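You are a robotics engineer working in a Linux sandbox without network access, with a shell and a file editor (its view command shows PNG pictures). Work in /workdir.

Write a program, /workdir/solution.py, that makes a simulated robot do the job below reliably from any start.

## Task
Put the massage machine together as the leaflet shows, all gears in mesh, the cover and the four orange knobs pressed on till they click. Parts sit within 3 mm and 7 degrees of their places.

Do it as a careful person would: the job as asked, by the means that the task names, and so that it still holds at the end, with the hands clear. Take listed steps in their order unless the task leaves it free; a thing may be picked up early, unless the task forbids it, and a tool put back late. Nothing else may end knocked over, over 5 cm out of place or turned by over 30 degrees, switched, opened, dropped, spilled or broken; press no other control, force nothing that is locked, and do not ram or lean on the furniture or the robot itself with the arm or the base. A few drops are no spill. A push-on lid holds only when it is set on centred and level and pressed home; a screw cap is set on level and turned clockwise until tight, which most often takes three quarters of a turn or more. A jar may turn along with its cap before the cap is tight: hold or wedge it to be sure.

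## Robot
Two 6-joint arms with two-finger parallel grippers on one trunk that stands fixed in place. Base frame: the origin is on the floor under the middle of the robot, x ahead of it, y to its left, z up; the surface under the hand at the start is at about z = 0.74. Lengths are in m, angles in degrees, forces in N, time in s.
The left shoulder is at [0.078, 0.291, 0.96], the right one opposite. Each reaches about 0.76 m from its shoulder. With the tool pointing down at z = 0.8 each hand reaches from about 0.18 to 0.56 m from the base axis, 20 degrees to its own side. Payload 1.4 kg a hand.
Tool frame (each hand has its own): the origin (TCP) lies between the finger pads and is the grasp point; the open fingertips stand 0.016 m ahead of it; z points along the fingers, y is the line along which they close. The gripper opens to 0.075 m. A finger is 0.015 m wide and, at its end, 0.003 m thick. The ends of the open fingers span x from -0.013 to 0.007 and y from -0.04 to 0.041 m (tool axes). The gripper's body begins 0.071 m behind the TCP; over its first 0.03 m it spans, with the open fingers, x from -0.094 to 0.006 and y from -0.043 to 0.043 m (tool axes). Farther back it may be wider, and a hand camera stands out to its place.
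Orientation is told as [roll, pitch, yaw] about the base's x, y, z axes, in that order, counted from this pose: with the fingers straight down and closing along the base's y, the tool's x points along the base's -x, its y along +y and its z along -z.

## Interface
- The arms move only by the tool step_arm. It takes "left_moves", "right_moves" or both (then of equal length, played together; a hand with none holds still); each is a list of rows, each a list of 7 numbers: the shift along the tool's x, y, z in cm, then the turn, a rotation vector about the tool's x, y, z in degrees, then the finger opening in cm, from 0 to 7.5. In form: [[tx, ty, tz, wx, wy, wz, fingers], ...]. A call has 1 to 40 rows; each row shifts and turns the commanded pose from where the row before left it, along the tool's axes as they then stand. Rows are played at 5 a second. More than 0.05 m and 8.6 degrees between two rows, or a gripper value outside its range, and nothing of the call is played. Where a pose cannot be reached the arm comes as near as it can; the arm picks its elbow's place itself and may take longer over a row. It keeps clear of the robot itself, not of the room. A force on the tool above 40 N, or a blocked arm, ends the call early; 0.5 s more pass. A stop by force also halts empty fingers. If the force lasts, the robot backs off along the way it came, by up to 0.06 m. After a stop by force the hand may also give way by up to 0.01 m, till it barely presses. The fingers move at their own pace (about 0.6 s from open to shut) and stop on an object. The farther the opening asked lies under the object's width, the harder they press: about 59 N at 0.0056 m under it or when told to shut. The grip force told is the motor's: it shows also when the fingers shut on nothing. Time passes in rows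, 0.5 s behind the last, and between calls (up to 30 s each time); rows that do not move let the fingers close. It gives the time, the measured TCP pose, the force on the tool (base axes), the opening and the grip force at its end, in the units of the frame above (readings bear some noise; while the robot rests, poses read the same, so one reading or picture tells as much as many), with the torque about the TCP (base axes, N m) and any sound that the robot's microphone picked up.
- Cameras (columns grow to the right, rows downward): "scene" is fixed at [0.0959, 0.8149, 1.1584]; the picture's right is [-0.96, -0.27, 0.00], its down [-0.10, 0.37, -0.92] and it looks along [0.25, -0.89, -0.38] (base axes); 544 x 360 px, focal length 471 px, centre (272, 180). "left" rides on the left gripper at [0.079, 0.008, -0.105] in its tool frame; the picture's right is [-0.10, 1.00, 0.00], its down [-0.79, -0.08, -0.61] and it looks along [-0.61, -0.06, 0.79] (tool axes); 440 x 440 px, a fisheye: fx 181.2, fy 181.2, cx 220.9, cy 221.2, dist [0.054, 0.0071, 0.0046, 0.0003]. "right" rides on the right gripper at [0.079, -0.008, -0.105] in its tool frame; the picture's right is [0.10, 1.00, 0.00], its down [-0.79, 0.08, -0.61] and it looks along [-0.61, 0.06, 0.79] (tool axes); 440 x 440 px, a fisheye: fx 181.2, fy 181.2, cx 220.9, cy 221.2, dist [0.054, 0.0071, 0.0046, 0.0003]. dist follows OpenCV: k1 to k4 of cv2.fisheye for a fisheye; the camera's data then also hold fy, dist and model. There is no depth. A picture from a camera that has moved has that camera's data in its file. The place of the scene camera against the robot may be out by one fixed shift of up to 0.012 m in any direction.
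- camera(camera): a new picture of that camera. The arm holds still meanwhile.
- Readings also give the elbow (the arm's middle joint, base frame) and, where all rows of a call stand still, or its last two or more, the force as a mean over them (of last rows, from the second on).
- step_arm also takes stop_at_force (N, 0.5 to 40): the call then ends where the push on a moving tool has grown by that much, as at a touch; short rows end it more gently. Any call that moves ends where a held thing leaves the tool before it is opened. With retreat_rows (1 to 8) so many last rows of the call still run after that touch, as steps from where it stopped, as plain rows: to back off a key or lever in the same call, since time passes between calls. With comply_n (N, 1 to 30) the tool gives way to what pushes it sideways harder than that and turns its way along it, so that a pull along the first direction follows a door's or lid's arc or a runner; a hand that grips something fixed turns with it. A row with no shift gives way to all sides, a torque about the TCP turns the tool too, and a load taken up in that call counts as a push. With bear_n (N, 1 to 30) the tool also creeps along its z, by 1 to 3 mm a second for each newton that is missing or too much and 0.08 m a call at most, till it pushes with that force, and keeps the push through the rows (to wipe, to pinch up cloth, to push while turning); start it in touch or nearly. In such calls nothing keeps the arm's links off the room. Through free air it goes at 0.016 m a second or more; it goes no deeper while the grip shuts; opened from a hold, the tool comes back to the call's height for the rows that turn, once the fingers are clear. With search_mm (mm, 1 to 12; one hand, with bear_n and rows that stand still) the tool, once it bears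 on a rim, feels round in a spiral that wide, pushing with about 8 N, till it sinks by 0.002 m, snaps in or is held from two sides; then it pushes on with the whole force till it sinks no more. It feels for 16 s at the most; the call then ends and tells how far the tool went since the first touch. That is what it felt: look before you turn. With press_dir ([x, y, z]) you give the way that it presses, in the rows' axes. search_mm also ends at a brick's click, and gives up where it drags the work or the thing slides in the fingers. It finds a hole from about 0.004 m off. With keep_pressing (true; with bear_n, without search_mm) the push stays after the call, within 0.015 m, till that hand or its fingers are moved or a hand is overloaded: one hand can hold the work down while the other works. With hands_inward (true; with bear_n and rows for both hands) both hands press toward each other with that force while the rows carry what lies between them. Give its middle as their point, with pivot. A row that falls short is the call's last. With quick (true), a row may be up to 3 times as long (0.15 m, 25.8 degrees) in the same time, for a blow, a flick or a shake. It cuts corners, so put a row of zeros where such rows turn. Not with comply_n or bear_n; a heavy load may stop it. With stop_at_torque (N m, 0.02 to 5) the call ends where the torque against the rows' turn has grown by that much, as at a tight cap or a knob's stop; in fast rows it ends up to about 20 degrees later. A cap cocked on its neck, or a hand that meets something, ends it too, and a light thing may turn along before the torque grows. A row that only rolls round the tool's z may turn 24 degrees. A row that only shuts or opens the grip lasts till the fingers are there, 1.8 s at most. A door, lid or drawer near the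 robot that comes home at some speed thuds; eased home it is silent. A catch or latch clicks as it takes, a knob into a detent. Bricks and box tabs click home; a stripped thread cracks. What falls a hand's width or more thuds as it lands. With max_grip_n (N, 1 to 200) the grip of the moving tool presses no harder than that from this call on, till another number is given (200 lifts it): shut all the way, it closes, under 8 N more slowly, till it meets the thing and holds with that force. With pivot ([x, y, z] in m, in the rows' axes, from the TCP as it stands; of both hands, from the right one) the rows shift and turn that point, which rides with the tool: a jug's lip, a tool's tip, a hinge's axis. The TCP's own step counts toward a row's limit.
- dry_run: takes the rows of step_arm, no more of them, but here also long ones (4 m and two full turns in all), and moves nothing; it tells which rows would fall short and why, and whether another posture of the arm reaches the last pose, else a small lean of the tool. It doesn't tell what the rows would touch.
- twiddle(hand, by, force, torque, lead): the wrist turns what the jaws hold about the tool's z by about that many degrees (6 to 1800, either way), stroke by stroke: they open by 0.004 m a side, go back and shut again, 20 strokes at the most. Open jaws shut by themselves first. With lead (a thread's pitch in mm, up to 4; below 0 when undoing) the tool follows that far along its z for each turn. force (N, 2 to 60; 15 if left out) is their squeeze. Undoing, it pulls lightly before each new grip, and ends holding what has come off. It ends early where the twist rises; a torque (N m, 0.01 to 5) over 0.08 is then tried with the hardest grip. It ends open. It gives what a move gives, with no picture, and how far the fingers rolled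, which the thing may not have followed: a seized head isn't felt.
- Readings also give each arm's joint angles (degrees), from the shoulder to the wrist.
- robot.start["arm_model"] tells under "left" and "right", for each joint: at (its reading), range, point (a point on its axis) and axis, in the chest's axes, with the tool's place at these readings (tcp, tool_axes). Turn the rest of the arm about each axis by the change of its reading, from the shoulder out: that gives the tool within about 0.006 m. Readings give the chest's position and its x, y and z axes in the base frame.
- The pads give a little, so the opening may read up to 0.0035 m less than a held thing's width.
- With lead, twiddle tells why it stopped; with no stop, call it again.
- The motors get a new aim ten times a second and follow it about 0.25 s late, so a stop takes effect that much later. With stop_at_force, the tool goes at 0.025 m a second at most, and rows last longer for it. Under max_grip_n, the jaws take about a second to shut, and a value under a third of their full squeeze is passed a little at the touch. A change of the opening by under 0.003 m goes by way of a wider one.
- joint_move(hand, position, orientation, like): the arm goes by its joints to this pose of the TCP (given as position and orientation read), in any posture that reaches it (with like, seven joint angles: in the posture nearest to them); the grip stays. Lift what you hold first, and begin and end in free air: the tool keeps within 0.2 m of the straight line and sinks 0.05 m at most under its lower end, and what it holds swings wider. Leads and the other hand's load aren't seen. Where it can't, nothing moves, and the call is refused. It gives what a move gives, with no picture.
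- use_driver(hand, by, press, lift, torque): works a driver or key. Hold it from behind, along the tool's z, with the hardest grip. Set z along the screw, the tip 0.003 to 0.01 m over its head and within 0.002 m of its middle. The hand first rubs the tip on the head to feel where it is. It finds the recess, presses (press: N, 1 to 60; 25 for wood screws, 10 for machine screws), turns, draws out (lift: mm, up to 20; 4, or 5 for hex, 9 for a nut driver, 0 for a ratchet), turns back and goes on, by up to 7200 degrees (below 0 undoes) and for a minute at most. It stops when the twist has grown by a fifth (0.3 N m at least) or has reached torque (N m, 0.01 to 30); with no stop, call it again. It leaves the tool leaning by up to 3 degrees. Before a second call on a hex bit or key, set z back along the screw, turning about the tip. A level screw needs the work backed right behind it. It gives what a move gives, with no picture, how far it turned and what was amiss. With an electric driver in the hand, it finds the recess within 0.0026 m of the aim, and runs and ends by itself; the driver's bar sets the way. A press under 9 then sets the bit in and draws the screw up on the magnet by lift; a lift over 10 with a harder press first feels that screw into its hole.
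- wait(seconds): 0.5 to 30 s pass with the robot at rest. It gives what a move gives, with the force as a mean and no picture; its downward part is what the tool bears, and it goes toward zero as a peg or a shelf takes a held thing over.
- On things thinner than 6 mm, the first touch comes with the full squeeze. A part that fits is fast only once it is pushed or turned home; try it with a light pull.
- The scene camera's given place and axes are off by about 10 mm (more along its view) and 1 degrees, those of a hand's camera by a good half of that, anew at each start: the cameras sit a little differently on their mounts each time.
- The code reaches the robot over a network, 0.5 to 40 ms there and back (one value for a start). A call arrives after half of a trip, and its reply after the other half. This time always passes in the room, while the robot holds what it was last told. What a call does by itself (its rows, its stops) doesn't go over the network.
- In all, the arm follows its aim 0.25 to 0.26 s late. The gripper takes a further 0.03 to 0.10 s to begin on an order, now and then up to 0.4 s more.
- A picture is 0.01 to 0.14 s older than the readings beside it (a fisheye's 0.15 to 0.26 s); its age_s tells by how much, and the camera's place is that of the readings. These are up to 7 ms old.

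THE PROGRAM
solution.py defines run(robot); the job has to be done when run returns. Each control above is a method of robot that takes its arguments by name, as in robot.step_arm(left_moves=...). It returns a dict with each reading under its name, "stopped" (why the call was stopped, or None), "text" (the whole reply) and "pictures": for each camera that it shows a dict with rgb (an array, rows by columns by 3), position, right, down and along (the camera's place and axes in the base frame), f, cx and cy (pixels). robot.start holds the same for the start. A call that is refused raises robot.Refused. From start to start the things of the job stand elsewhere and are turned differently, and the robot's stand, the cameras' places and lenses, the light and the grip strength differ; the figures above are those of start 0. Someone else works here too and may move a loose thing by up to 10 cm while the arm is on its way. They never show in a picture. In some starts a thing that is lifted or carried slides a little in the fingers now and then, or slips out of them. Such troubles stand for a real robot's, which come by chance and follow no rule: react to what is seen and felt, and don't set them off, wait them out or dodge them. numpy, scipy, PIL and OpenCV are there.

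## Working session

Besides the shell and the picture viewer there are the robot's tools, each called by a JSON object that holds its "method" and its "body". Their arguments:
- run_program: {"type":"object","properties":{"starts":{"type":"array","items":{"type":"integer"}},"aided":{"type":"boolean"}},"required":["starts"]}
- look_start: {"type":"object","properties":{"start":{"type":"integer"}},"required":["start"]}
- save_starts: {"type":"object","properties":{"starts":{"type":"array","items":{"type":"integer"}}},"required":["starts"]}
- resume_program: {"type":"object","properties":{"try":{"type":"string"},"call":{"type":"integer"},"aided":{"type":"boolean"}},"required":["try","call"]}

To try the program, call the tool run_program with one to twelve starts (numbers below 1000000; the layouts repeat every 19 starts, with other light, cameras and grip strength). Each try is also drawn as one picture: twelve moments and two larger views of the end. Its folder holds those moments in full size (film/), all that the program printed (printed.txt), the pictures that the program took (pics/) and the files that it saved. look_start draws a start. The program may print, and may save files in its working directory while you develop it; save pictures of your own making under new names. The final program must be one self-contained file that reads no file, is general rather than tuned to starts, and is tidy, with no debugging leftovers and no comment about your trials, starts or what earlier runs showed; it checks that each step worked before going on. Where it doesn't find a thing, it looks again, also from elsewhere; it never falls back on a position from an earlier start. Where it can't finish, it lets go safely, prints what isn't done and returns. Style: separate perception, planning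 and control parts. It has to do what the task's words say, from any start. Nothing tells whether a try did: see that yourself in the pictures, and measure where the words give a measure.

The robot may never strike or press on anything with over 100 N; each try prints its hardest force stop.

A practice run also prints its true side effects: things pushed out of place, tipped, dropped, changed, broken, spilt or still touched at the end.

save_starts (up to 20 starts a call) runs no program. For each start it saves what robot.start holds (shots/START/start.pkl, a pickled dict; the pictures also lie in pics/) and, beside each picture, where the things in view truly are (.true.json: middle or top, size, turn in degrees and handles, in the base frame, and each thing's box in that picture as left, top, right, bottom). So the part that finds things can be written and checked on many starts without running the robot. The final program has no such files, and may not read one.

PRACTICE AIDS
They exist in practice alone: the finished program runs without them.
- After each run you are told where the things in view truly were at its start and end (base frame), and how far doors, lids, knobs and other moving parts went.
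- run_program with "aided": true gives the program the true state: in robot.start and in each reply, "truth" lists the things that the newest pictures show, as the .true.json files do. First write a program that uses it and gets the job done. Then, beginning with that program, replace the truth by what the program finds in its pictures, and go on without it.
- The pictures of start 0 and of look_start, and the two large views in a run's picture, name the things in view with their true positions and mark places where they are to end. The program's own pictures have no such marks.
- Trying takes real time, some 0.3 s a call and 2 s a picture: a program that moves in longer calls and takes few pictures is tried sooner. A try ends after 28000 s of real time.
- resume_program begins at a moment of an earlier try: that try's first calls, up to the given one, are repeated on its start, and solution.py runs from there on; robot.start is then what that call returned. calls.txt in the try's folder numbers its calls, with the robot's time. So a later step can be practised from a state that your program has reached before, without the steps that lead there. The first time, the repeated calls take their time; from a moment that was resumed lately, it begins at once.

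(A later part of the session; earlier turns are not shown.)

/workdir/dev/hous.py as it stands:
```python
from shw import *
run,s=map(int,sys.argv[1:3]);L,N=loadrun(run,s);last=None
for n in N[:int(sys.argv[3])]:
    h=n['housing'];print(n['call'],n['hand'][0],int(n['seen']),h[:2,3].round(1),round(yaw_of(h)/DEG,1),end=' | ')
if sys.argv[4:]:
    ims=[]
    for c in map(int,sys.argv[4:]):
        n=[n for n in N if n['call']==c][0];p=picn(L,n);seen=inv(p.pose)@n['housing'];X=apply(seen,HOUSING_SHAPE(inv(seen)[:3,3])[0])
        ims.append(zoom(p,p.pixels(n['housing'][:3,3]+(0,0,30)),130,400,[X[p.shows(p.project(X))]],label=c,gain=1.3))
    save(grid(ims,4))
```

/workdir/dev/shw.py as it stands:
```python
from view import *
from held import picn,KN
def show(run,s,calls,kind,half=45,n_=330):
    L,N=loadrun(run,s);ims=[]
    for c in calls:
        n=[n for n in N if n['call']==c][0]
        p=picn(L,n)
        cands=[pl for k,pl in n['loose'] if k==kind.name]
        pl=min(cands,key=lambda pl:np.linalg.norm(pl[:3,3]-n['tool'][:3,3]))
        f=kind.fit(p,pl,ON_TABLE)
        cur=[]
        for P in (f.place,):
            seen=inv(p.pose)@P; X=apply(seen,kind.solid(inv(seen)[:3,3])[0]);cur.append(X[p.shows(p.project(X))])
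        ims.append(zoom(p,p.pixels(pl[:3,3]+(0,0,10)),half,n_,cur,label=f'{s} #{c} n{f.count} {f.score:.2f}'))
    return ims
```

View /workdir/tmp/a.png

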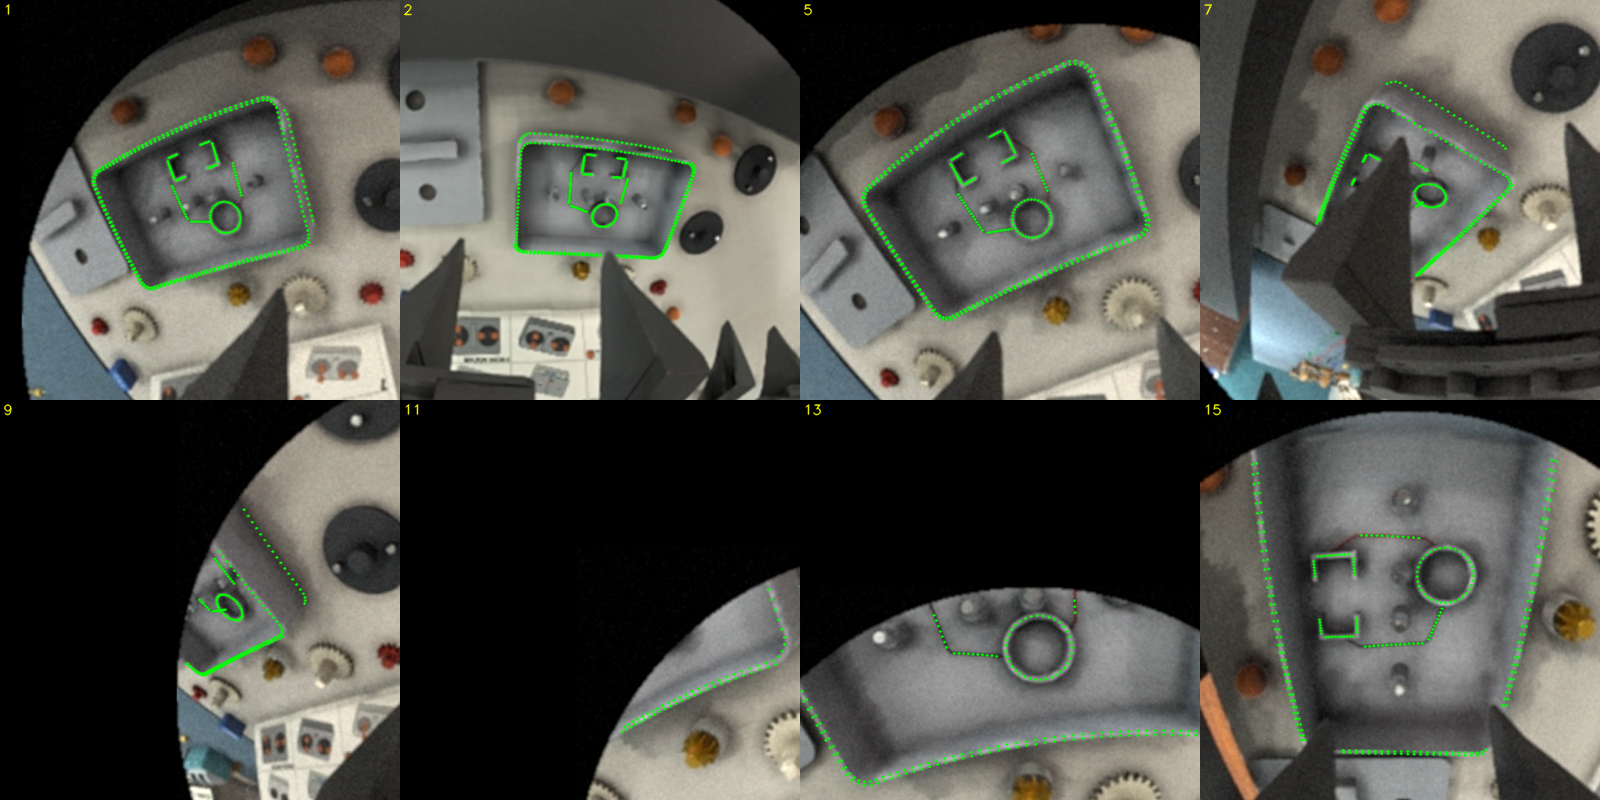

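```bash
cd /workdir; grep -n "PICK idler right lean 20" -A22 runs/025_start45/dev.txt | cut -c1-150; grep -n "PICK battery" -A12 runs/025_start68/dev.txt | cut -c1-150 | head -48; grep -n "left the too" -B6 -A6 runs/025_start63/dev.txt | cut -c1-170; cd dev; for s in 45 68; do python hous.py 25 $s 15; echo; done
```

```text
50:#114 t206 PICK idler right lean 20 heading 22 width 16 cost 2.5 
51-  #116 loose True [ 592.8 -144.5] 7 true-est [-0.2 -0.3 -0.4 -0.7  0. ]
52-  #116 trim [0.2 0.3 1.8] -> [0.2 0.3 1.8] [ 0.5 -0.3  1.3] n 0
53-  #118 trim [-2.7  0.  -1.6] -> [-0.1  0.  -1.5] [ 0.2 -0.1  0.1] n 1
54-  #118 at grasp [0.6 0.1] z -1.6
55-  #120 gripped False w14.9 [ 8.3  0.  27.4]
56-  #123 look est [-1.1 -0.4 31.2  0.2  0.3  0.3] true [ 0.2  3.5 32.3 -0.5  0. ] F [0.1 0.  2.5] w14.9
57-  #123 held(not seen) est [-1.1 -0.4 31.2  0.2  0.3  0.3] true [ 0.2  3.5 32.3 -0.5  0. ] F [0.1 0.  2.5] w14.9
58-  #125 look est [ 0.8 -1.9 14.9 -0.4  0.5 -0. ] true [ 1.1  2.5 15.3 -0.5  1. ] F [-0.2 -0.7  1.9] w14.9
59-  #125 held(not seen) est [ 0.8 -1.9 14.9 -0.4  0.5 -0. ] true [ 1.1  2.5 15.3 -0.5  1. ] F [-0.2 -0.7  1.9] w14.9
60-  #128 trim [-1.8 -0.8 -2.2] -> [-0.7 -0.1 -4.8] [0.1 0.1 0.3] n 3
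61-  #130 bear6 est [-0.  -0.4 11.   0.1 -0.1 -0.3] true  F [-2.9 -0.5  1.8] w14.9
62-  #132 bear6w est [-0.5  4.6 11.   0.2 -1.1 -0.9] true  F [-1.8 -0.7  0.7] w14.9
63-  #133 look est [-1.3  4.4 11.   0.2 -1.1 -0.9] true [-0.7  8.6 12.3 -1.5  1. ] F [-1.8 -0.7  0.7] w14.9
64-  #133 home? idler [ 0.2 -0.1 10.9 -0.   0.1 -1.7] true [-0.7  8.6 12.3 -1.5  1. ]
65-  #137 look est [ 1.5  0.3 15.9 -0.1  0.  -0.1] true [ 2.2  4.5 16.3 -0.5  1. ] F [ 0.  -1.1  2.5] w14.9
66-  #137 held(not seen) est [ 1.5  0.3 15.9 -0.1  0.  -0.1] true [ 2.2  4.5 16.3 -0.5  1. ] F [ 0.  -1.1  2.5] w14.9
67-  #140 trim [ 0.1 -1.4 -1.1] -> [-0.4 -0.2 -3.4] [0.  0.3 0.2] n 3
68-  #142 bear6 est [ 0.3 -1.  11.3 -0.1  0.4 -0.2] true  F [1.2 0.1 0.9] w14.9
69-  #144 bear6w est [-0.9  4.1 11.2  0.5 -0.6 -0.7] true  F [-0.8 -0.3  0.2] w14.9
70-  #145 look est [-1.2  4.2 10.9  0.5 -0.6 -0.7] true [-0.7  8.6 12.3 -1.5  1. ] F [-0.8 -0.3  0.2] w14.9
71-  #145 home? idler [ 0.   0.3 10.9 -0.1  0.  -1.1] true [-0.7  8.6 12.3 -1.5  1. ]
72-  #149 look est [ 0.2 -0.9 15.8 -0.1  0.1  0.1] true [ 1.2  3.5 16.3 -0.5  1. ] F [ 0.1 -1.   2.7] w14.9
6:#31 t79 PICK battery right lean 50 heading -43 width 22 cost 6.7 via table
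7-Trying again, because the right hand cannot reach there.
8-  #36 loose True [ 712.9 -339.5] -43 true-est [-0.1  0.4  0.7 -0.6  0. ]
9:#36 t95 PICK battery right lean 50 heading -24 width 22 cost 8.2 via table
10-  #38 loose True [ 712.9 -339.9] -43 true-est [-0.4  0.5  0.  -0.7  0. ]
11-  #38 trim [0.8 1.7 3.3] -> [0.8 1.7 3.3] [ 0.3 -0.4 -0. ] n 0
12-  #40 trim [-0.9  1.8  0.6] -> [-0.9  1.8  0.6] [ 0.1  0.1 -0.2] n 0
13-  #40 at grasp [0.4 1.4] z 0.7
14-  #42 gripped True w21.3 [20.   0.1 28.4]
15-  #53 loose True [ 558.4 -157.4] 89 true-est [-1.6  1.6 -0.2  1.2  0. ]
16:#53 t122 PICK battery right lean 10 heading -1 width 52 cost 1.7 
17-  #55 loose True [ 558.1 -157.5] 89 true-est [-1.3  1.5 -0.1  0.9  0. ]
18-  #57 trim [ 2.8 -0.6  3.9] -> [-0.1  0.7 -3.1] [-0.5  0.7 -0.3] n 2
19-  #58 trim [-0.3  0.  -1.8] -> [-0.3  0.  -1.8] [-0.   0.3  0.2] n 0
20-  #58 at grasp [0.5 0. ] z -1.7
21-  #60 gripped False w51.2 [ 5.5 -0.1 34.9]
22-  #63 look est [ 3.   0.7 47.8  0.7  0.3 -0. ] true [ 2.7  2.8 51.4  1.   0. ] F [2.4 0.5 1.1] w51.2
23-  #63 held(not seen) est [ 3.   0.7 47.8  0.7  0.3 -0. ] true [ 2.7  2.8 51.4  1.   0. ] F [2.4 0.5 1.1] w51.2
24-  #66 look est [ 0.5 -0.1 15.4  0.4  0.1  0.1] true [ 0.7  1.8 18.4  1.   0. ] F [ 0.1 -0.1  1.4] w51.2
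25-  #66 held est [ 0.6  2.1 18.7 -1.5  0.1 -0.4] true [ 0.7  1.8 18.4  1.   0. ] F [ 0.1 -0.1  1.4] w51.2
26-  #69 trim [ 1.7 -0.6  2.2] -> [-1.8 -1.  -2.5] [-0.  -1.1  0.4] n 3
27-  #71 bear6 est [ 1.2 -2.1 11.  -1.1 -0.  -0.4] true  F [1.4 0.6 1.6] w51.2
28-  #73 bear6w est [ 0.  -0.  -0.1 -1.6 -0.3 -0.6] true  F [-2.5 -1.1  2.7] w51.2
132-#218 t341 PICK disc left lean 0 heading 55 width 22.5 cost 1.2 
133-  #220 loose True [371.6 182.5] -93 true-est [-0.7  0.2 -0.2  0.4  0. ]
134-  #220 trim [-1.3 -1.5 -2.5] -> [-1.3 -1.5 -2.5] [-0.2  0.6  0.5] n 0
135-  #221 trim [-0.4 -0.3  0.7] -> [-0.4 -0.3  0.7] [-0.3  0.2  0.1] n 0
136-  #221 at grasp [0.4 0.1] z 0.7
137-  #223 gripped True w21.8 [-0.4  0.4 25.1]
138:  #225 t349.3 step_arm {} {'stopped': 'stopped in row 8 (left hand): the held thing left the tool; the commanded pose is now the measured one'}
139-Trying again, because a part slipped out of the left hand.
140-stock [('dis', 372, 151), ('dis', 522, 238), ('kno', 633, -181), ('kno', 320, -105), ('kno', 385, 262), ('kno', 339, 23)] housing [456.3  -5.1] -90 missing []
141-  #258 loose True [372.9 149.8] 105 true-est [-0.5 -0.6  0.4 -0.   0. ]
142-#258 t411 PICK disc right lean 20 heading 75 width 22.5 cost 2.5 
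143-  #260 loose True [372.5 149.9] 105 true-est [-0.5 -0.2  0.3  0.3  0. ]
144-  #260 trim [-1.5  1.2 -2.8] -> [-1.5  1.2 -2.8] [-0.3  0.4  0.4] n 0
1 l 1 [ 477.6 -200.4] -85.4 | 2 r 0 [ 477.6 -200.4] -85.4 | 5 l 1 [ 451.7 -203.4] -87.8 | 7 l 1 [ 453.  -202.4] -87.7 | 9 l 1 [ 452.8 -202.7] -87.8 | 11 l 1 [ 451.8 -203.4] -88.0 | 13 l 1 [ 452.2 -202.9] -87.9 | 15 l 1 [ 452.1 -203.2] -87.9 | 18 r 1 [ 452.6 -203.9] -87.9 | 20 r 1 [ 451.6 -205. ] -88.0 | 22 r 1 [ 452.  -204.4] -87.9 | 24 r 1 [ 451.9 -204.4] -88.0 | 26 r 1 [ 451.2 -204.2] -87.9 | 28 r 1 [ 451.  -204.3] -87.9 | 31 r 0 [ 451.  -204.3] -87.9 | 
1 l 1 [443.7 -50.2] -92.2 | 2 r 1 [452.3 -53.9] -91.6 | 5 l 1 [449.6 -51.4] -91.4 | 7 l 1 [449.7 -51.5] -91.2 | 9 l 1 [449.3 -51.9] -90.6 | 11 l 1 [449.3 -52. ] -90.5 | 13 l 1 [449.4 -51.8] -90.6 | 15 l 1 [449.4 -51.5] -90.8 | 18 r 1 [449.4 -52.1] -90.6 | 20 r 1 [448.4 -52.9] -90.7 | 22 r 1 [447.7 -52.1] -90.8 | 24 r 1 [447.8 -52. ] -90.8 | 26 r 1 [448.  -51.3] -90.7 | 28 r 1 [448.  -50.1] -90.7 | 31 r 0 [448.  -50.1] -90.7 | 
```

```bash
cd /workdir && wc -l src/*.py
```

```text
    10 src/00_head.py
   153 src/10_geometry.py
   216 src/20_edges.py
   115 src/25_solids.py
   119 src/30_shapes.py
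   214 src/35_finding.py
   105 src/40_calibration.py
   225 src/45_scene.py
   307 src/50_planning.py
   214 src/60_control.py
   145 src/64_hands.py
   162 src/67_insertion.py
   117 src/70_job.py
  2102 total
```

```bash
cd /workdir && cat src/00_head.py src/10_geometry.py src/20_edges.py src/25_solids.py
```

```text
"""Assembles the massage machine with two arms and their hand cameras."""
import contextlib
import copy
import dataclasses
import functools
import itertools

import cv2
import numpy as np
from scipy.spatial.transform import Rotation
# ----------------------------------------------------------------------------
# Geometry and kinematics (lengths in mm, angles in radians, poses as 4 x 4)
# ----------------------------------------------------------------------------
DEG = np.pi / 180
SIDE = {"left": 1, "right": -1}
DOWN = np.diag([-1.0, 1.0, -1.0])
TABLE = 740.0
PLATFORM = (800.0, 860.0)  # heights of the slab that carries the arms
WRIST_TO_TCP = np.array([44.0, 0.0, 166.3])
JOINT_LOW = np.radians([-140, -88, -65, -178, -88, -118])
JOINT_HIGH = np.radians([140, 118, 85, -2, 88, 118])


def rot_x(a):
    c, s = np.cos(a), np.sin(a)
    return np.array([[1, 0, 0], [0, c, -s], [0, s, c]])


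def rot_y(a):
    c, s = np.cos(a), np.sin(a)
    return np.array([[c, 0, s], [0, 1, 0], [-s, 0, c]])


def rot_z(a):
    c, s = np.cos(a), np.sin(a)
    return np.array([[c, -s, 0], [s, c, 0], [0, 0, 1]])


def pose(rot=None, at=(0, 0, 0)):
    m = np.eye(4)
    if rot is not None:
        m[:3, :3] = rot
    m[:3, 3] = at
    return m


def shift(x=0.0, y=0.0, z=0.0):
    return pose(at=(x, y, z))


def flat(x, y, yaw=0.0, z=TABLE):
    return pose(rot_z(yaw), (x, y, z))


def inv(m):
    return pose(m[:3, :3].T, -m[:3, :3].T @ m[:3, 3])


def apply(m, points):
    return np.asarray(points, float) @ m[:3, :3].T + m[:3, 3]


def nudge(d):
    """Pose from a shift and a rotation vector."""
    return pose(cv2.Rodrigues(np.array(d[3:], float))[0], d[:3])


def change(a, b):
    """Shift and rotation vector that lead from pose a to pose b, in a's axes."""
    m = inv(a) @ b
    sine = np.array([m[2, 1] - m[1, 2], m[0, 2] - m[2, 0], m[1, 0] - m[0, 1]]) / 2
    size = np.linalg.norm(sine)
    angle = np.arctan2(size, (np.trace(m) - 2) / 2)
    turn = sine * angle / max(size, 1e-15) if angle < 3 else Rotation.from_matrix(m[:3, :3]).as_rotvec()
    return np.concatenate([m[:3, 3], turn])


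def between(a, b, u):
    return a @ nudge(change(a, b) * u)


def covariance(spread):
    return np.diag(np.square(spread, dtype=float)) if np.ndim(spread) == 1 else spread


def doubt_at(frame, spread):
    """Covariance of a pose whose doubt is given along and about the axes of a frame fixed to it."""
    r, carry = frame[:3, :3], np.zeros((6, 6))
    carry[:3, :3] = carry[3:, 3:] = r
    carry[:3, 3:] = np.cross(frame[:3, 3], r.T).T
    return carry @ covariance(spread) @ carry.T


def tilt_of(m):
    return np.arccos(np.clip(m[2, 2], -1, 1))


def yaw_of(m):
    return np.arctan2(m[1, 0], m[0, 0])


def wrap(a, period=2 * np.pi):
    return (a + period / 2) % period - period / 2


def unit(v):
    return v / np.linalg.norm(v, axis=-1, keepdims=True)


def tool_pose(at, yaw=0.0, lean=0.0):
    """Fingers down; with lean they point outward, about the line along which they close."""
    return pose(rot_z(yaw) @ rot_y(-lean) @ DOWN, at)


def shoulder_of(hand):
    return np.array([60.0, 300 * SIDE[hand], 960])


def links(hand, q):
    """Frames of the six joints and of the tool."""
    steps = (pose(rot_z(q[0]), shoulder_of(hand)), pose(rot_y(q[1]), (20, 0, 0)),
             pose(rot_y(q[2]), (0, 0, 264)), pose(rot_y(q[3]), (245, 0, 60)),
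             pose(rot_x(q[4]), (0, 0, -74)), pose(rot_z(q[5])), pose(DOWN, DOWN @ WRIST_TO_TCP))
    return list(itertools.accumulate(steps, np.matmul))


def forward(hand, q):
    return links(hand, q)[-1]


def inverse(hand, tool):
    """Joint angles for a tool pose, or None where the arm is too short."""
    w = apply(tool, -WRIST_TO_TCP) - shoulder_of(hand)
    azimuth = np.arctan2(w[1], w[0])
    m = rot_z(-azimuth) @ tool[:3, :3] @ DOWN
    pitch = np.arctan2(m[0, 2], m[2, 2])
    out, up = np.hypot(w[0], w[1]) - 20 + 74 * np.sin(pitch), w[2] + 74 * np.cos(pitch)
    upper, fore = 264.0, np.hypot(245, 60)
    c = (out ** 2 + up ** 2 - upper ** 2 - fore ** 2) / (2 * upper * fore)
    if abs(c) > 1:
        return None
    bend = np.arccos(c)
    shoulder = np.arctan2(out, up) - np.arctan2(fore * np.sin(bend), upper + fore * c)
    elbow = bend - np.pi / 2 + np.arctan2(60, 245)
    return np.array([azimuth, shoulder, elbow, pitch - shoulder - elbow,
                     -np.arcsin(np.clip(m[1, 2], -1, 1)), np.arctan2(m[1, 0], m[1, 1])])


def joint_room(q):
    """Angle left to the nearest end of a joint's range."""
    return -1.0 if q is None else min((q - JOINT_LOW).min(), (JOINT_HIGH - q).min())


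def gravity_torques(frames):
    """Rough torque of the arm's own weight at each joint, in N m."""
    at = [f[:3, 3] for f in frames]
    masses = ((1.0, (at[1] + at[2]) / 2, 1), (1.0, (at[2] + at[3]) / 2, 2), (0.4, at[3], 3),
              (0.4, at[4], 4), (0.7, apply(frames[5], (0, 0, -70)), 5))
    torques = np.zeros(6)
    for j, column in enumerate((2, 1, 1, 1, 0, 2)):
        arm = sum(m * (p - at[j]) for m, p, k in masses if k >= j) * 9.81e-3
        torques[j] = frames[j][1, column] * arm[0] - frames[j][0, column] * arm[1]
    return torques
# ----------------------------------------------------------------------------
# Perception: pictures, and fitting the edges of a shape to them
# ----------------------------------------------------------------------------
STEP, RIDGE, VALLEY, LIGHT, DARK, COOL, WARM, RED, GREY, NONE = range(10)  # how an edge looks, going inward
WIDE = ((8, 4), (5, 2), (3, 1), (2, 0.6))  # search range and tolerance of each pass, in pixels
NARROW = WIDE[1:]
WIDEST = ((12, 6),) + WIDE


class Picture:
    """A fisheye picture with its lens; `pose` is where the camera is believed to be."""

    def __init__(self, data, gains=(1, 1, 1)):
        u, _, v = np.linalg.svd(np.c_[data["right"], data["down"], data["along"]])
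        self.told = pose(u @ v, np.array(data["position"]) * 1000)
        self.pose = self.told
        self.focal, self.dist = data["f"], np.array(data["dist"])
        self.centre = np.array([data["cx"], data["cy"]])
        self.rgb = cv2.GaussianBlur(np.asarray(data["rgb"], np.float32), (0, 0), 0.5) * np.float32(gains)
        rows, cols = np.indices(self.rgb.shape[:2])
        self.size = len(rows)
        self.inside = np.hypot(cols - (self.size - 1) / 2, rows - (self.size - 1) / 2) < self.size / 2 - 5
        self.usable = self.inside.copy()

    def _stretch(self, angle):
        return np.polyval(np.r_[self.dist[::-1], 1], angle ** 2)

    def project(self, points):
        """Pixels of points given in the camera's axes."""
        r = np.hypot(points[..., 0], points[..., 1]) + 1e-12
        angle = np.arctan2(r, points[..., 2])
        return points[..., :2] * (self.focal * angle * self._stretch(angle) / r)[..., None] + self.centre

    def pixels(self, points):
        return self.project(apply(inv(self.pose), points))

    def rays(self, pixels):
        m = (np.asarray(pixels, float) - self.centre) / self.focal
        d = np.linalg.norm(m, axis=-1, keepdims=True) + 1e-12
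        angle = d
        for _ in range(10):
            angle = d / self._stretch(angle)
        return np.concatenate([m * np.sin(angle) / d, np.cos(angle)], -1) @ self.pose[:3, :3].T

    def on_level(self, pixels, z):
        """Where the rays of these pixels meet a height."""
        rays = self.rays(pixels)
        return self.pose[:3, 3] + rays * (z - self.pose[2, 3]) / rays[..., 2:]

    def sample(self, pixels):
        p = np.asarray(pixels, np.float32)
        grid = p.reshape(-1, p.shape[-2], 2)
        out = cv2.remap(self.rgb, grid, None, cv2.INTER_CUBIC, borderMode=cv2.BORDER_REPLICATE)
        return out.reshape(p.shape[:-1] + (3,))

    def shows(self, pixels):
        p = np.clip(np.rint(pixels), 0, self.size - 1).astype(int)
        return self.usable[p[..., 1], p[..., 0]]

    def steepness(self, points):
        """1 for points straight under the camera, 0 for those level with it."""
        return unit(self.pose[:3, 3] - points)[..., 2]

    def hide(self, outlines, grow=2):
        """Rules out what lies behind these polygons, given in the camera's axes."""
        mask = np.zeros(self.usable.shape, np.uint8)
        for corners in outlines:
            dense = np.linspace(corners, np.roll(corners, -1, 0), 5, endpoint=False, axis=1).reshape(-1, 3)
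            cv2.fillPoly(mask, [np.rint(self.project(dense) * 16).astype(np.int32)], 1, shift=4)
        disc = cv2.getStructuringElement(cv2.MORPH_ELLIPSE, (2 * grow + 1,) * 2)
        self.usable = self.usable & (cv2.dilate(mask, disc) == 0)

    def without(self, clouds):
        """The same picture with the convex hulls of these clouds of points in the base frame ruled out."""
        outlines = []
        for cloud in clouds:
            cloud = apply(inv(self.pose), cloud)
            outlines.append(cloud[cv2.convexHull(self.project(cloud).astype(np.float32), returnPoints=False)[:, 0]])
        other = copy.copy(self)
        other.hide(outlines)
        return other

    def without_platform(self, front):
        """The same picture with all ruled out that the robot's platform may hide."""
        pixels = np.stack(np.meshgrid(*[np.arange(2, self.size, 5)] * 2), -1)
        clear = np.all([apply(inv(front), self.on_level(pixels, z))[..., 0] > 2 for z in PLATFORM], 0)
        other = copy.copy(self)
        other.usable = self.usable & (cv2.resize(clear.astype(np.uint8), self.usable.shape) > 0)
        return other

    def table_gains(self):
        """Gains of the three colours that make the table grey."""
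        points = np.stack(np.meshgrid(np.arange(250, 600, 10), np.arange(-250, 400, 10), TABLE), -1)[:, :, 0]
        pixels = self.pixels(points)
        colour = np.median(self.sample(pixels)[self.shows(pixels)], 0) + 1
        return colour.mean() / colour


def edge_candidates(picture, pixels, normals, kinds, reach, count):
    """Offsets and weights of the strongest matching edges across each point."""
    offsets = np.arange(-reach - 2.5, reach + 2.51, 0.5)
    across = pixels[:, None] + offsets[None, :, None] * normals[:, None]
    along = (normals[:, ::-1] * (1, -1))[:, None]
    colour = sum(picture.sample(across + t * along) for t in (-1.2, 0, 1.2)) / 3
    grey = colour.mean(-1)
    d = colour[:, 6:-4] - colour[:, 4:-6]
    ridge = 0.6 * (grey[:, 5:-5] - (grey[:, 1:-9] + grey[:, 9:-1]) / 2)
    step, light, cool = np.sqrt((d ** 2).mean(-1)), d.mean(-1), 2.5 * (d[..., 2] - d[..., 0])
    looks = [step, ridge, -ridge, light, -light, cool, -cool, 0.8 * (d[..., 0] - d[..., 1]),
             np.maximum(cool, 0.7 * step)]
    row = np.arange(len(kinds))
    strength = np.stack(looks)[kinds, row]
    middle = strength[:, 1:-1]
    peaks = np.zeros_like(strength)
    peaks[:, 1:-1] = np.where((middle > strength[:, :-2]) & (middle >= strength[:, 2:]), middle, 0)
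    peaks *= picture.shows(across[:, 5:-5]) / (grey[:, 5:-5] + 25)
    best = np.argsort(-peaks, 1)[:, :count]
    weights = np.clip((peaks[row[:, None], best] - 0.012) / 0.06, 0, 1)
    best = np.clip(best, 1, strength.shape[1] - 2)
    a, b, c = (strength[row[:, None], best + k] for k in (-1, 0, 1))
    return offsets[5 + best] + 0.5 * np.clip(0.5 * (a - c) / np.minimum(a - 2 * b + c, -1e-6), -0.5, 0.5), weights


class Fit:
    """A shape's pose in a camera's axes, the share of its edges found, and what they tell about the pose."""

    def __init__(self, seen):
        self.seen, self.score, self.count = seen, 0.0, 0
        self.info, self.pull = np.zeros((6, 6)), np.zeros(6)
        self.tangents, self.kinds, self.found = np.zeros((0, 3)), np.zeros(0, int), np.zeros(0)

    def share(self, *kinds, least=30):
        """The score of some kinds of edge alone; it is low where few of them are in view."""
        found = self.found[np.isin(self.kinds, kinds)] if kinds else self.found
        return found.sum() / max(len(found), least)

    def both_ways(self, least):
        """The lower of the scores of the edges that run along the shape's x and along its y."""
        along = self.tangents[:, :2] ** 2
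        return (self.found @ along / np.maximum(along.sum(0), least)).min()


def fit_edges(picture, seen, shape, spread, passes=WIDE, prior=None):
    """Moves a shape till its edges lie on the picture's; `spread` is the doubt about the prior pose."""
    prior = seen if prior is None else prior
    stiffness = np.linalg.inv(covariance(spread))
    fit = Fit(seen)
    for reach, tolerance in passes:
        points, tangents, kinds = shape(inv(fit.seen)[:3, 3])
        pixels = picture.project(apply(fit.seen, points))
        keep = picture.shows(pixels)
        if keep.sum() < 10:
            return Fit(seen)
        points, tangents, kinds, pixels = points[keep], tangents[keep], kinds[keep], pixels[keep]
        normals = unit(picture.project(apply(fit.seen, points + 0.1 * tangents)) - pixels)[:, ::-1] * (1, -1)
        offsets, weights = edge_candidates(picture, pixels, normals, kinds, reach, 3 if reach < 6 else 5)

        def across(moved):
            return ((picture.project(apply(fit.seen, moved)) - pixels) * normals).sum(-1)

        slope = (across(points + 0.01 * np.eye(3)[:, None]) / 0.01).T
        jacobian = np.c_[slope, np.cross(points, slope)]
        for _ in range(4):
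            errors = offsets - across(points)[:, None]
            likely = weights * np.exp(-0.5 * (errors / tolerance) ** 2)
            total = likely.sum(1) + 1e-9
            weighted = jacobian.T * (total / (total + 0.3)) / (2 * tolerance) ** 2
            fit.info, pull = weighted @ jacobian, weighted @ ((likely * errors).sum(1) / total)
            step = np.linalg.solve(fit.info + stiffness, pull - stiffness @ change(prior, fit.seen))
            fit.seen, fit.pull = fit.seen @ nudge(step), pull - fit.info @ step
        fit.tangents, fit.kinds, fit.found = tangents, kinds, likely.max(1)
        fit.score, fit.count = fit.found.mean(), len(points)
    return fit


def best_fit(picture, guesses, shape, spread, passes=WIDE, prior=None):
    return max((fit_edges(picture, g, shape, spread, passes, prior) for g in guesses), key=lambda f: f.score)


def line(a, b, count, kind):
    a, b = np.array(a, float), np.array(b, float)
    points = a + (np.arange(count)[:, None] + 0.5) / count * (b - a)
    return points, np.tile(unit(b - a), (count, 1)), np.full(count, kind)


def arc(centre, radius, z, count, kind, start=0, end=360):
    a = np.radians(start + (end - start) * (np.arange(count) + 0.5) / count)
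    points = np.c_[centre[0] + radius * np.cos(a), centre[1] + radius * np.sin(a), np.full(count, z)]
    return points, np.c_[-np.sin(a), np.cos(a), np.zeros(count)], np.full(count, kind)


def join(curves):
    return tuple(np.concatenate(part) for part in zip(*curves))


def only(curve, keep):
    return tuple(part[keep] for part in curve)


def rounded(a, b, radius, z, kind, gap=5.0):
    """Rectangle with half sides a and b and round corners."""
    curves = []
    for turn, (u, v) in enumerate(((a, b), (b, a), (a, b), (b, a))):
        side = [line((u, radius - v, z), (u, v - radius, z), max(2, int(2 * (v - radius) / gap)), kind)]
        if radius:
            side.append(arc((u - radius, v - radius), radius, z, 5, kind, 0, 90))
        points, tangents, kinds = join(side)
        r = rot_z(turn * np.pi / 2).T
        curves.append((points @ r, tangents @ r, kinds))
    return join(curves)


def facing(curve, eye):
    """How far the upright wall under each point of an outline is turned to the eye."""
    view = unit(eye - curve[0])
    return curve[1][:, 1] * view[:, 0] - curve[1][:, 0] * view[:, 1]
# ----------------------------------------------------------------------------
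# Perception: solids made of upright prisms, and which of their edges show
# ----------------------------------------------------------------------------
def circle(radius, centre=(0, 0), count=32):
    return arc(centre, radius, 0, count, STEP)[0][:, :2]


def oblong(a, b, radius=0.0, pieces=(8, 8)):
    """Outline of a rectangle with half sides a and b and round corners."""
    outline = []
    for turn, (u, v) in enumerate(((a, b), (b, a), (a, b), (b, a))):
        side = np.linspace((u, radius - v), (u, v - radius), pieces[turn % 2], endpoint=False)
        if radius:
            angles = np.linspace(0, np.pi / 2, 4 if radius > 3 else 1, endpoint=False)
            side = np.vstack([side, (u - radius, v - radius) + radius * np.c_[np.cos(angles), np.sin(angles)]])
        outline.append(side @ rot_z(turn * np.pi / 2)[:2, :2].T)
    return np.vstack(outline)


def cog(teeth, root, tip, foot, crest):
    """Outline of a gear with a tooth on the x axis; foot and crest are the tooth's half widths."""
    flank = np.linspace((np.sqrt(root ** 2 - foot ** 2), -foot), (tip, -crest), 3)
    tooth = np.vstack([flank, flank[::-1] * (1, -1)])
    return np.vstack([tooth @ rot_z(2 * np.pi * k / teeth)[:2, :2].T for k in range(teeth)])


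class Prism:
    """`look` is how its outline looks against other things, `crease` how it looks against its own solid."""

    def __init__(self, outline, low, high, look=STEP, crease=STEP, sides=True):
        self.outline, self.low, self.high = outline, low, high
        self.look, self.crease, self.sides = look, crease, sides

    def at(self, z, outline=None):
        outline = self.outline if outline is None else outline
        return np.c_[outline, np.full(len(outline), z)]

    def edges(self, eye):
        """Points, tangents, whether each is turned to the eye, and whether it is part of the prism's outline."""
        ahead = np.roll(self.outline, -1, 0)
        middles, tangents = (self.outline + ahead) / 2, self.at(0, unit(ahead - self.outline))
        turned = facing((self.at(self.low, middles), tangents), eye)
        flips = np.sign(np.roll(turned, 1)) - np.sign(turned)
        always = np.ones(len(middles), bool)
        rows = [(self.at(self.high, middles), tangents, always, turned < 0.05),
                (self.at(self.low, middles), tangents, turned > 0.08, always)]
        if self.sides:
            upright = np.outer(np.where(flips > 0, 1, -1), (0, 0, 1))
            steep = np.hypot(*eye[:2]) > 0.15 * eye[2]
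            rows += [(self.at(self.low + u * (self.high - self.low)), upright, (flips != 0) & steep, always)
                     for u in (0.2, 0.4, 0.6, 0.8)]
        return join(rows)


class Solid:
    """A part's shape. Called with the eye's place, it gives the edges that show from there."""

    CELL = 0.25

    def __init__(self, *prisms, marks=()):
        self.prisms, self.marks = prisms, marks
        self.height = max(p.high for p in prisms)
        self.radius = max(np.linalg.norm(p.outline, axis=1).max() for p in prisms)
        self.base = prisms[0].at(0)
        self.half = int(self.radius / self.CELL) + 3
        self.relief = np.full((2 * self.half + 1,) * 2, -1.0, np.float32)
        for p in sorted(prisms, key=lambda p: p.high):
            corners = np.rint((p.outline / self.CELL + self.half) * 16).astype(np.int32)
            cv2.fillPoly(self.relief, [corners], float(p.high), shift=4)
        self.relief = cv2.erode(self.relief, np.ones((3, 3)))

    def _blocked(self, points, towards, steps):
        path = points[:, None] + steps[:, None] * towards[:, None]
        cells = np.clip(np.rint(path[..., :2] / self.CELL).astype(int) + self.half, 0, 2 * self.half)
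        return ((self.relief[cells[..., 1], cells[..., 0]] > path[..., 2]) & (path[..., 2] > 0)).any(1)

    def all_edges(self, eye):
        rows, steps = [], np.geomspace(0.8, 1.6 * self.height, 24)
        for prism in self.prisms:
            points, tangents, turned, outer = prism.edges(eye)
            view = unit(eye - points)
            outward = unit(np.cross(tangents, view) + 1e-9)
            free = outer & ~self._blocked(points + 0.6 * outward, -view, steps)
            kinds = np.where(free, prism.look, prism.crease)
            rows.append((points, tangents, kinds, turned & (kinds != NONE)))
        rows += [(*mark, np.ones(len(mark[0]), bool)) for mark in self.marks]
        points, tangents, kinds, shown = join(rows)
        shown[shown] = ~self._blocked(points[shown], unit(eye - points[shown]), steps)
        return points, tangents, kinds, shown

    def __call__(self, eye):
        *curve, shown = self.all_edges(eye)
        return only(curve, shown)

    def hulls(self):
        return [np.vstack([p.at(p.low), p.at(p.high)]) for p in self.prisms]


class Ball(Solid):
    """A ball with a flat foot."""

    def __init__(self, radius, centre, look):
        levels = centre + radius * np.array([0.45, 0.75, 0.92, 1.0])
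        super().__init__(*[Prism(circle(radius * u, count=16), 0, z) for u, z in zip((1, 0.89, 0.66, 0.39), levels)])
        self.centre, self.look = np.array([0, 0, centre]), look

    def all_edges(self, eye):
        distance = np.linalg.norm(eye - self.centre)
        view = unit(eye - self.centre)
        u = unit(np.cross((0.6, 0.8, 0), view))
        axes = np.array([u, np.cross(view, u), view])
        points, tangents, kinds = arc((0, 0), self.radius * np.sqrt(1 - (self.radius / distance) ** 2),
                                      self.radius ** 2 / distance, 60, self.look)
        points = points @ axes + self.centre
        return points, tangents @ axes, kinds, points[:, 2] > 0.3
```

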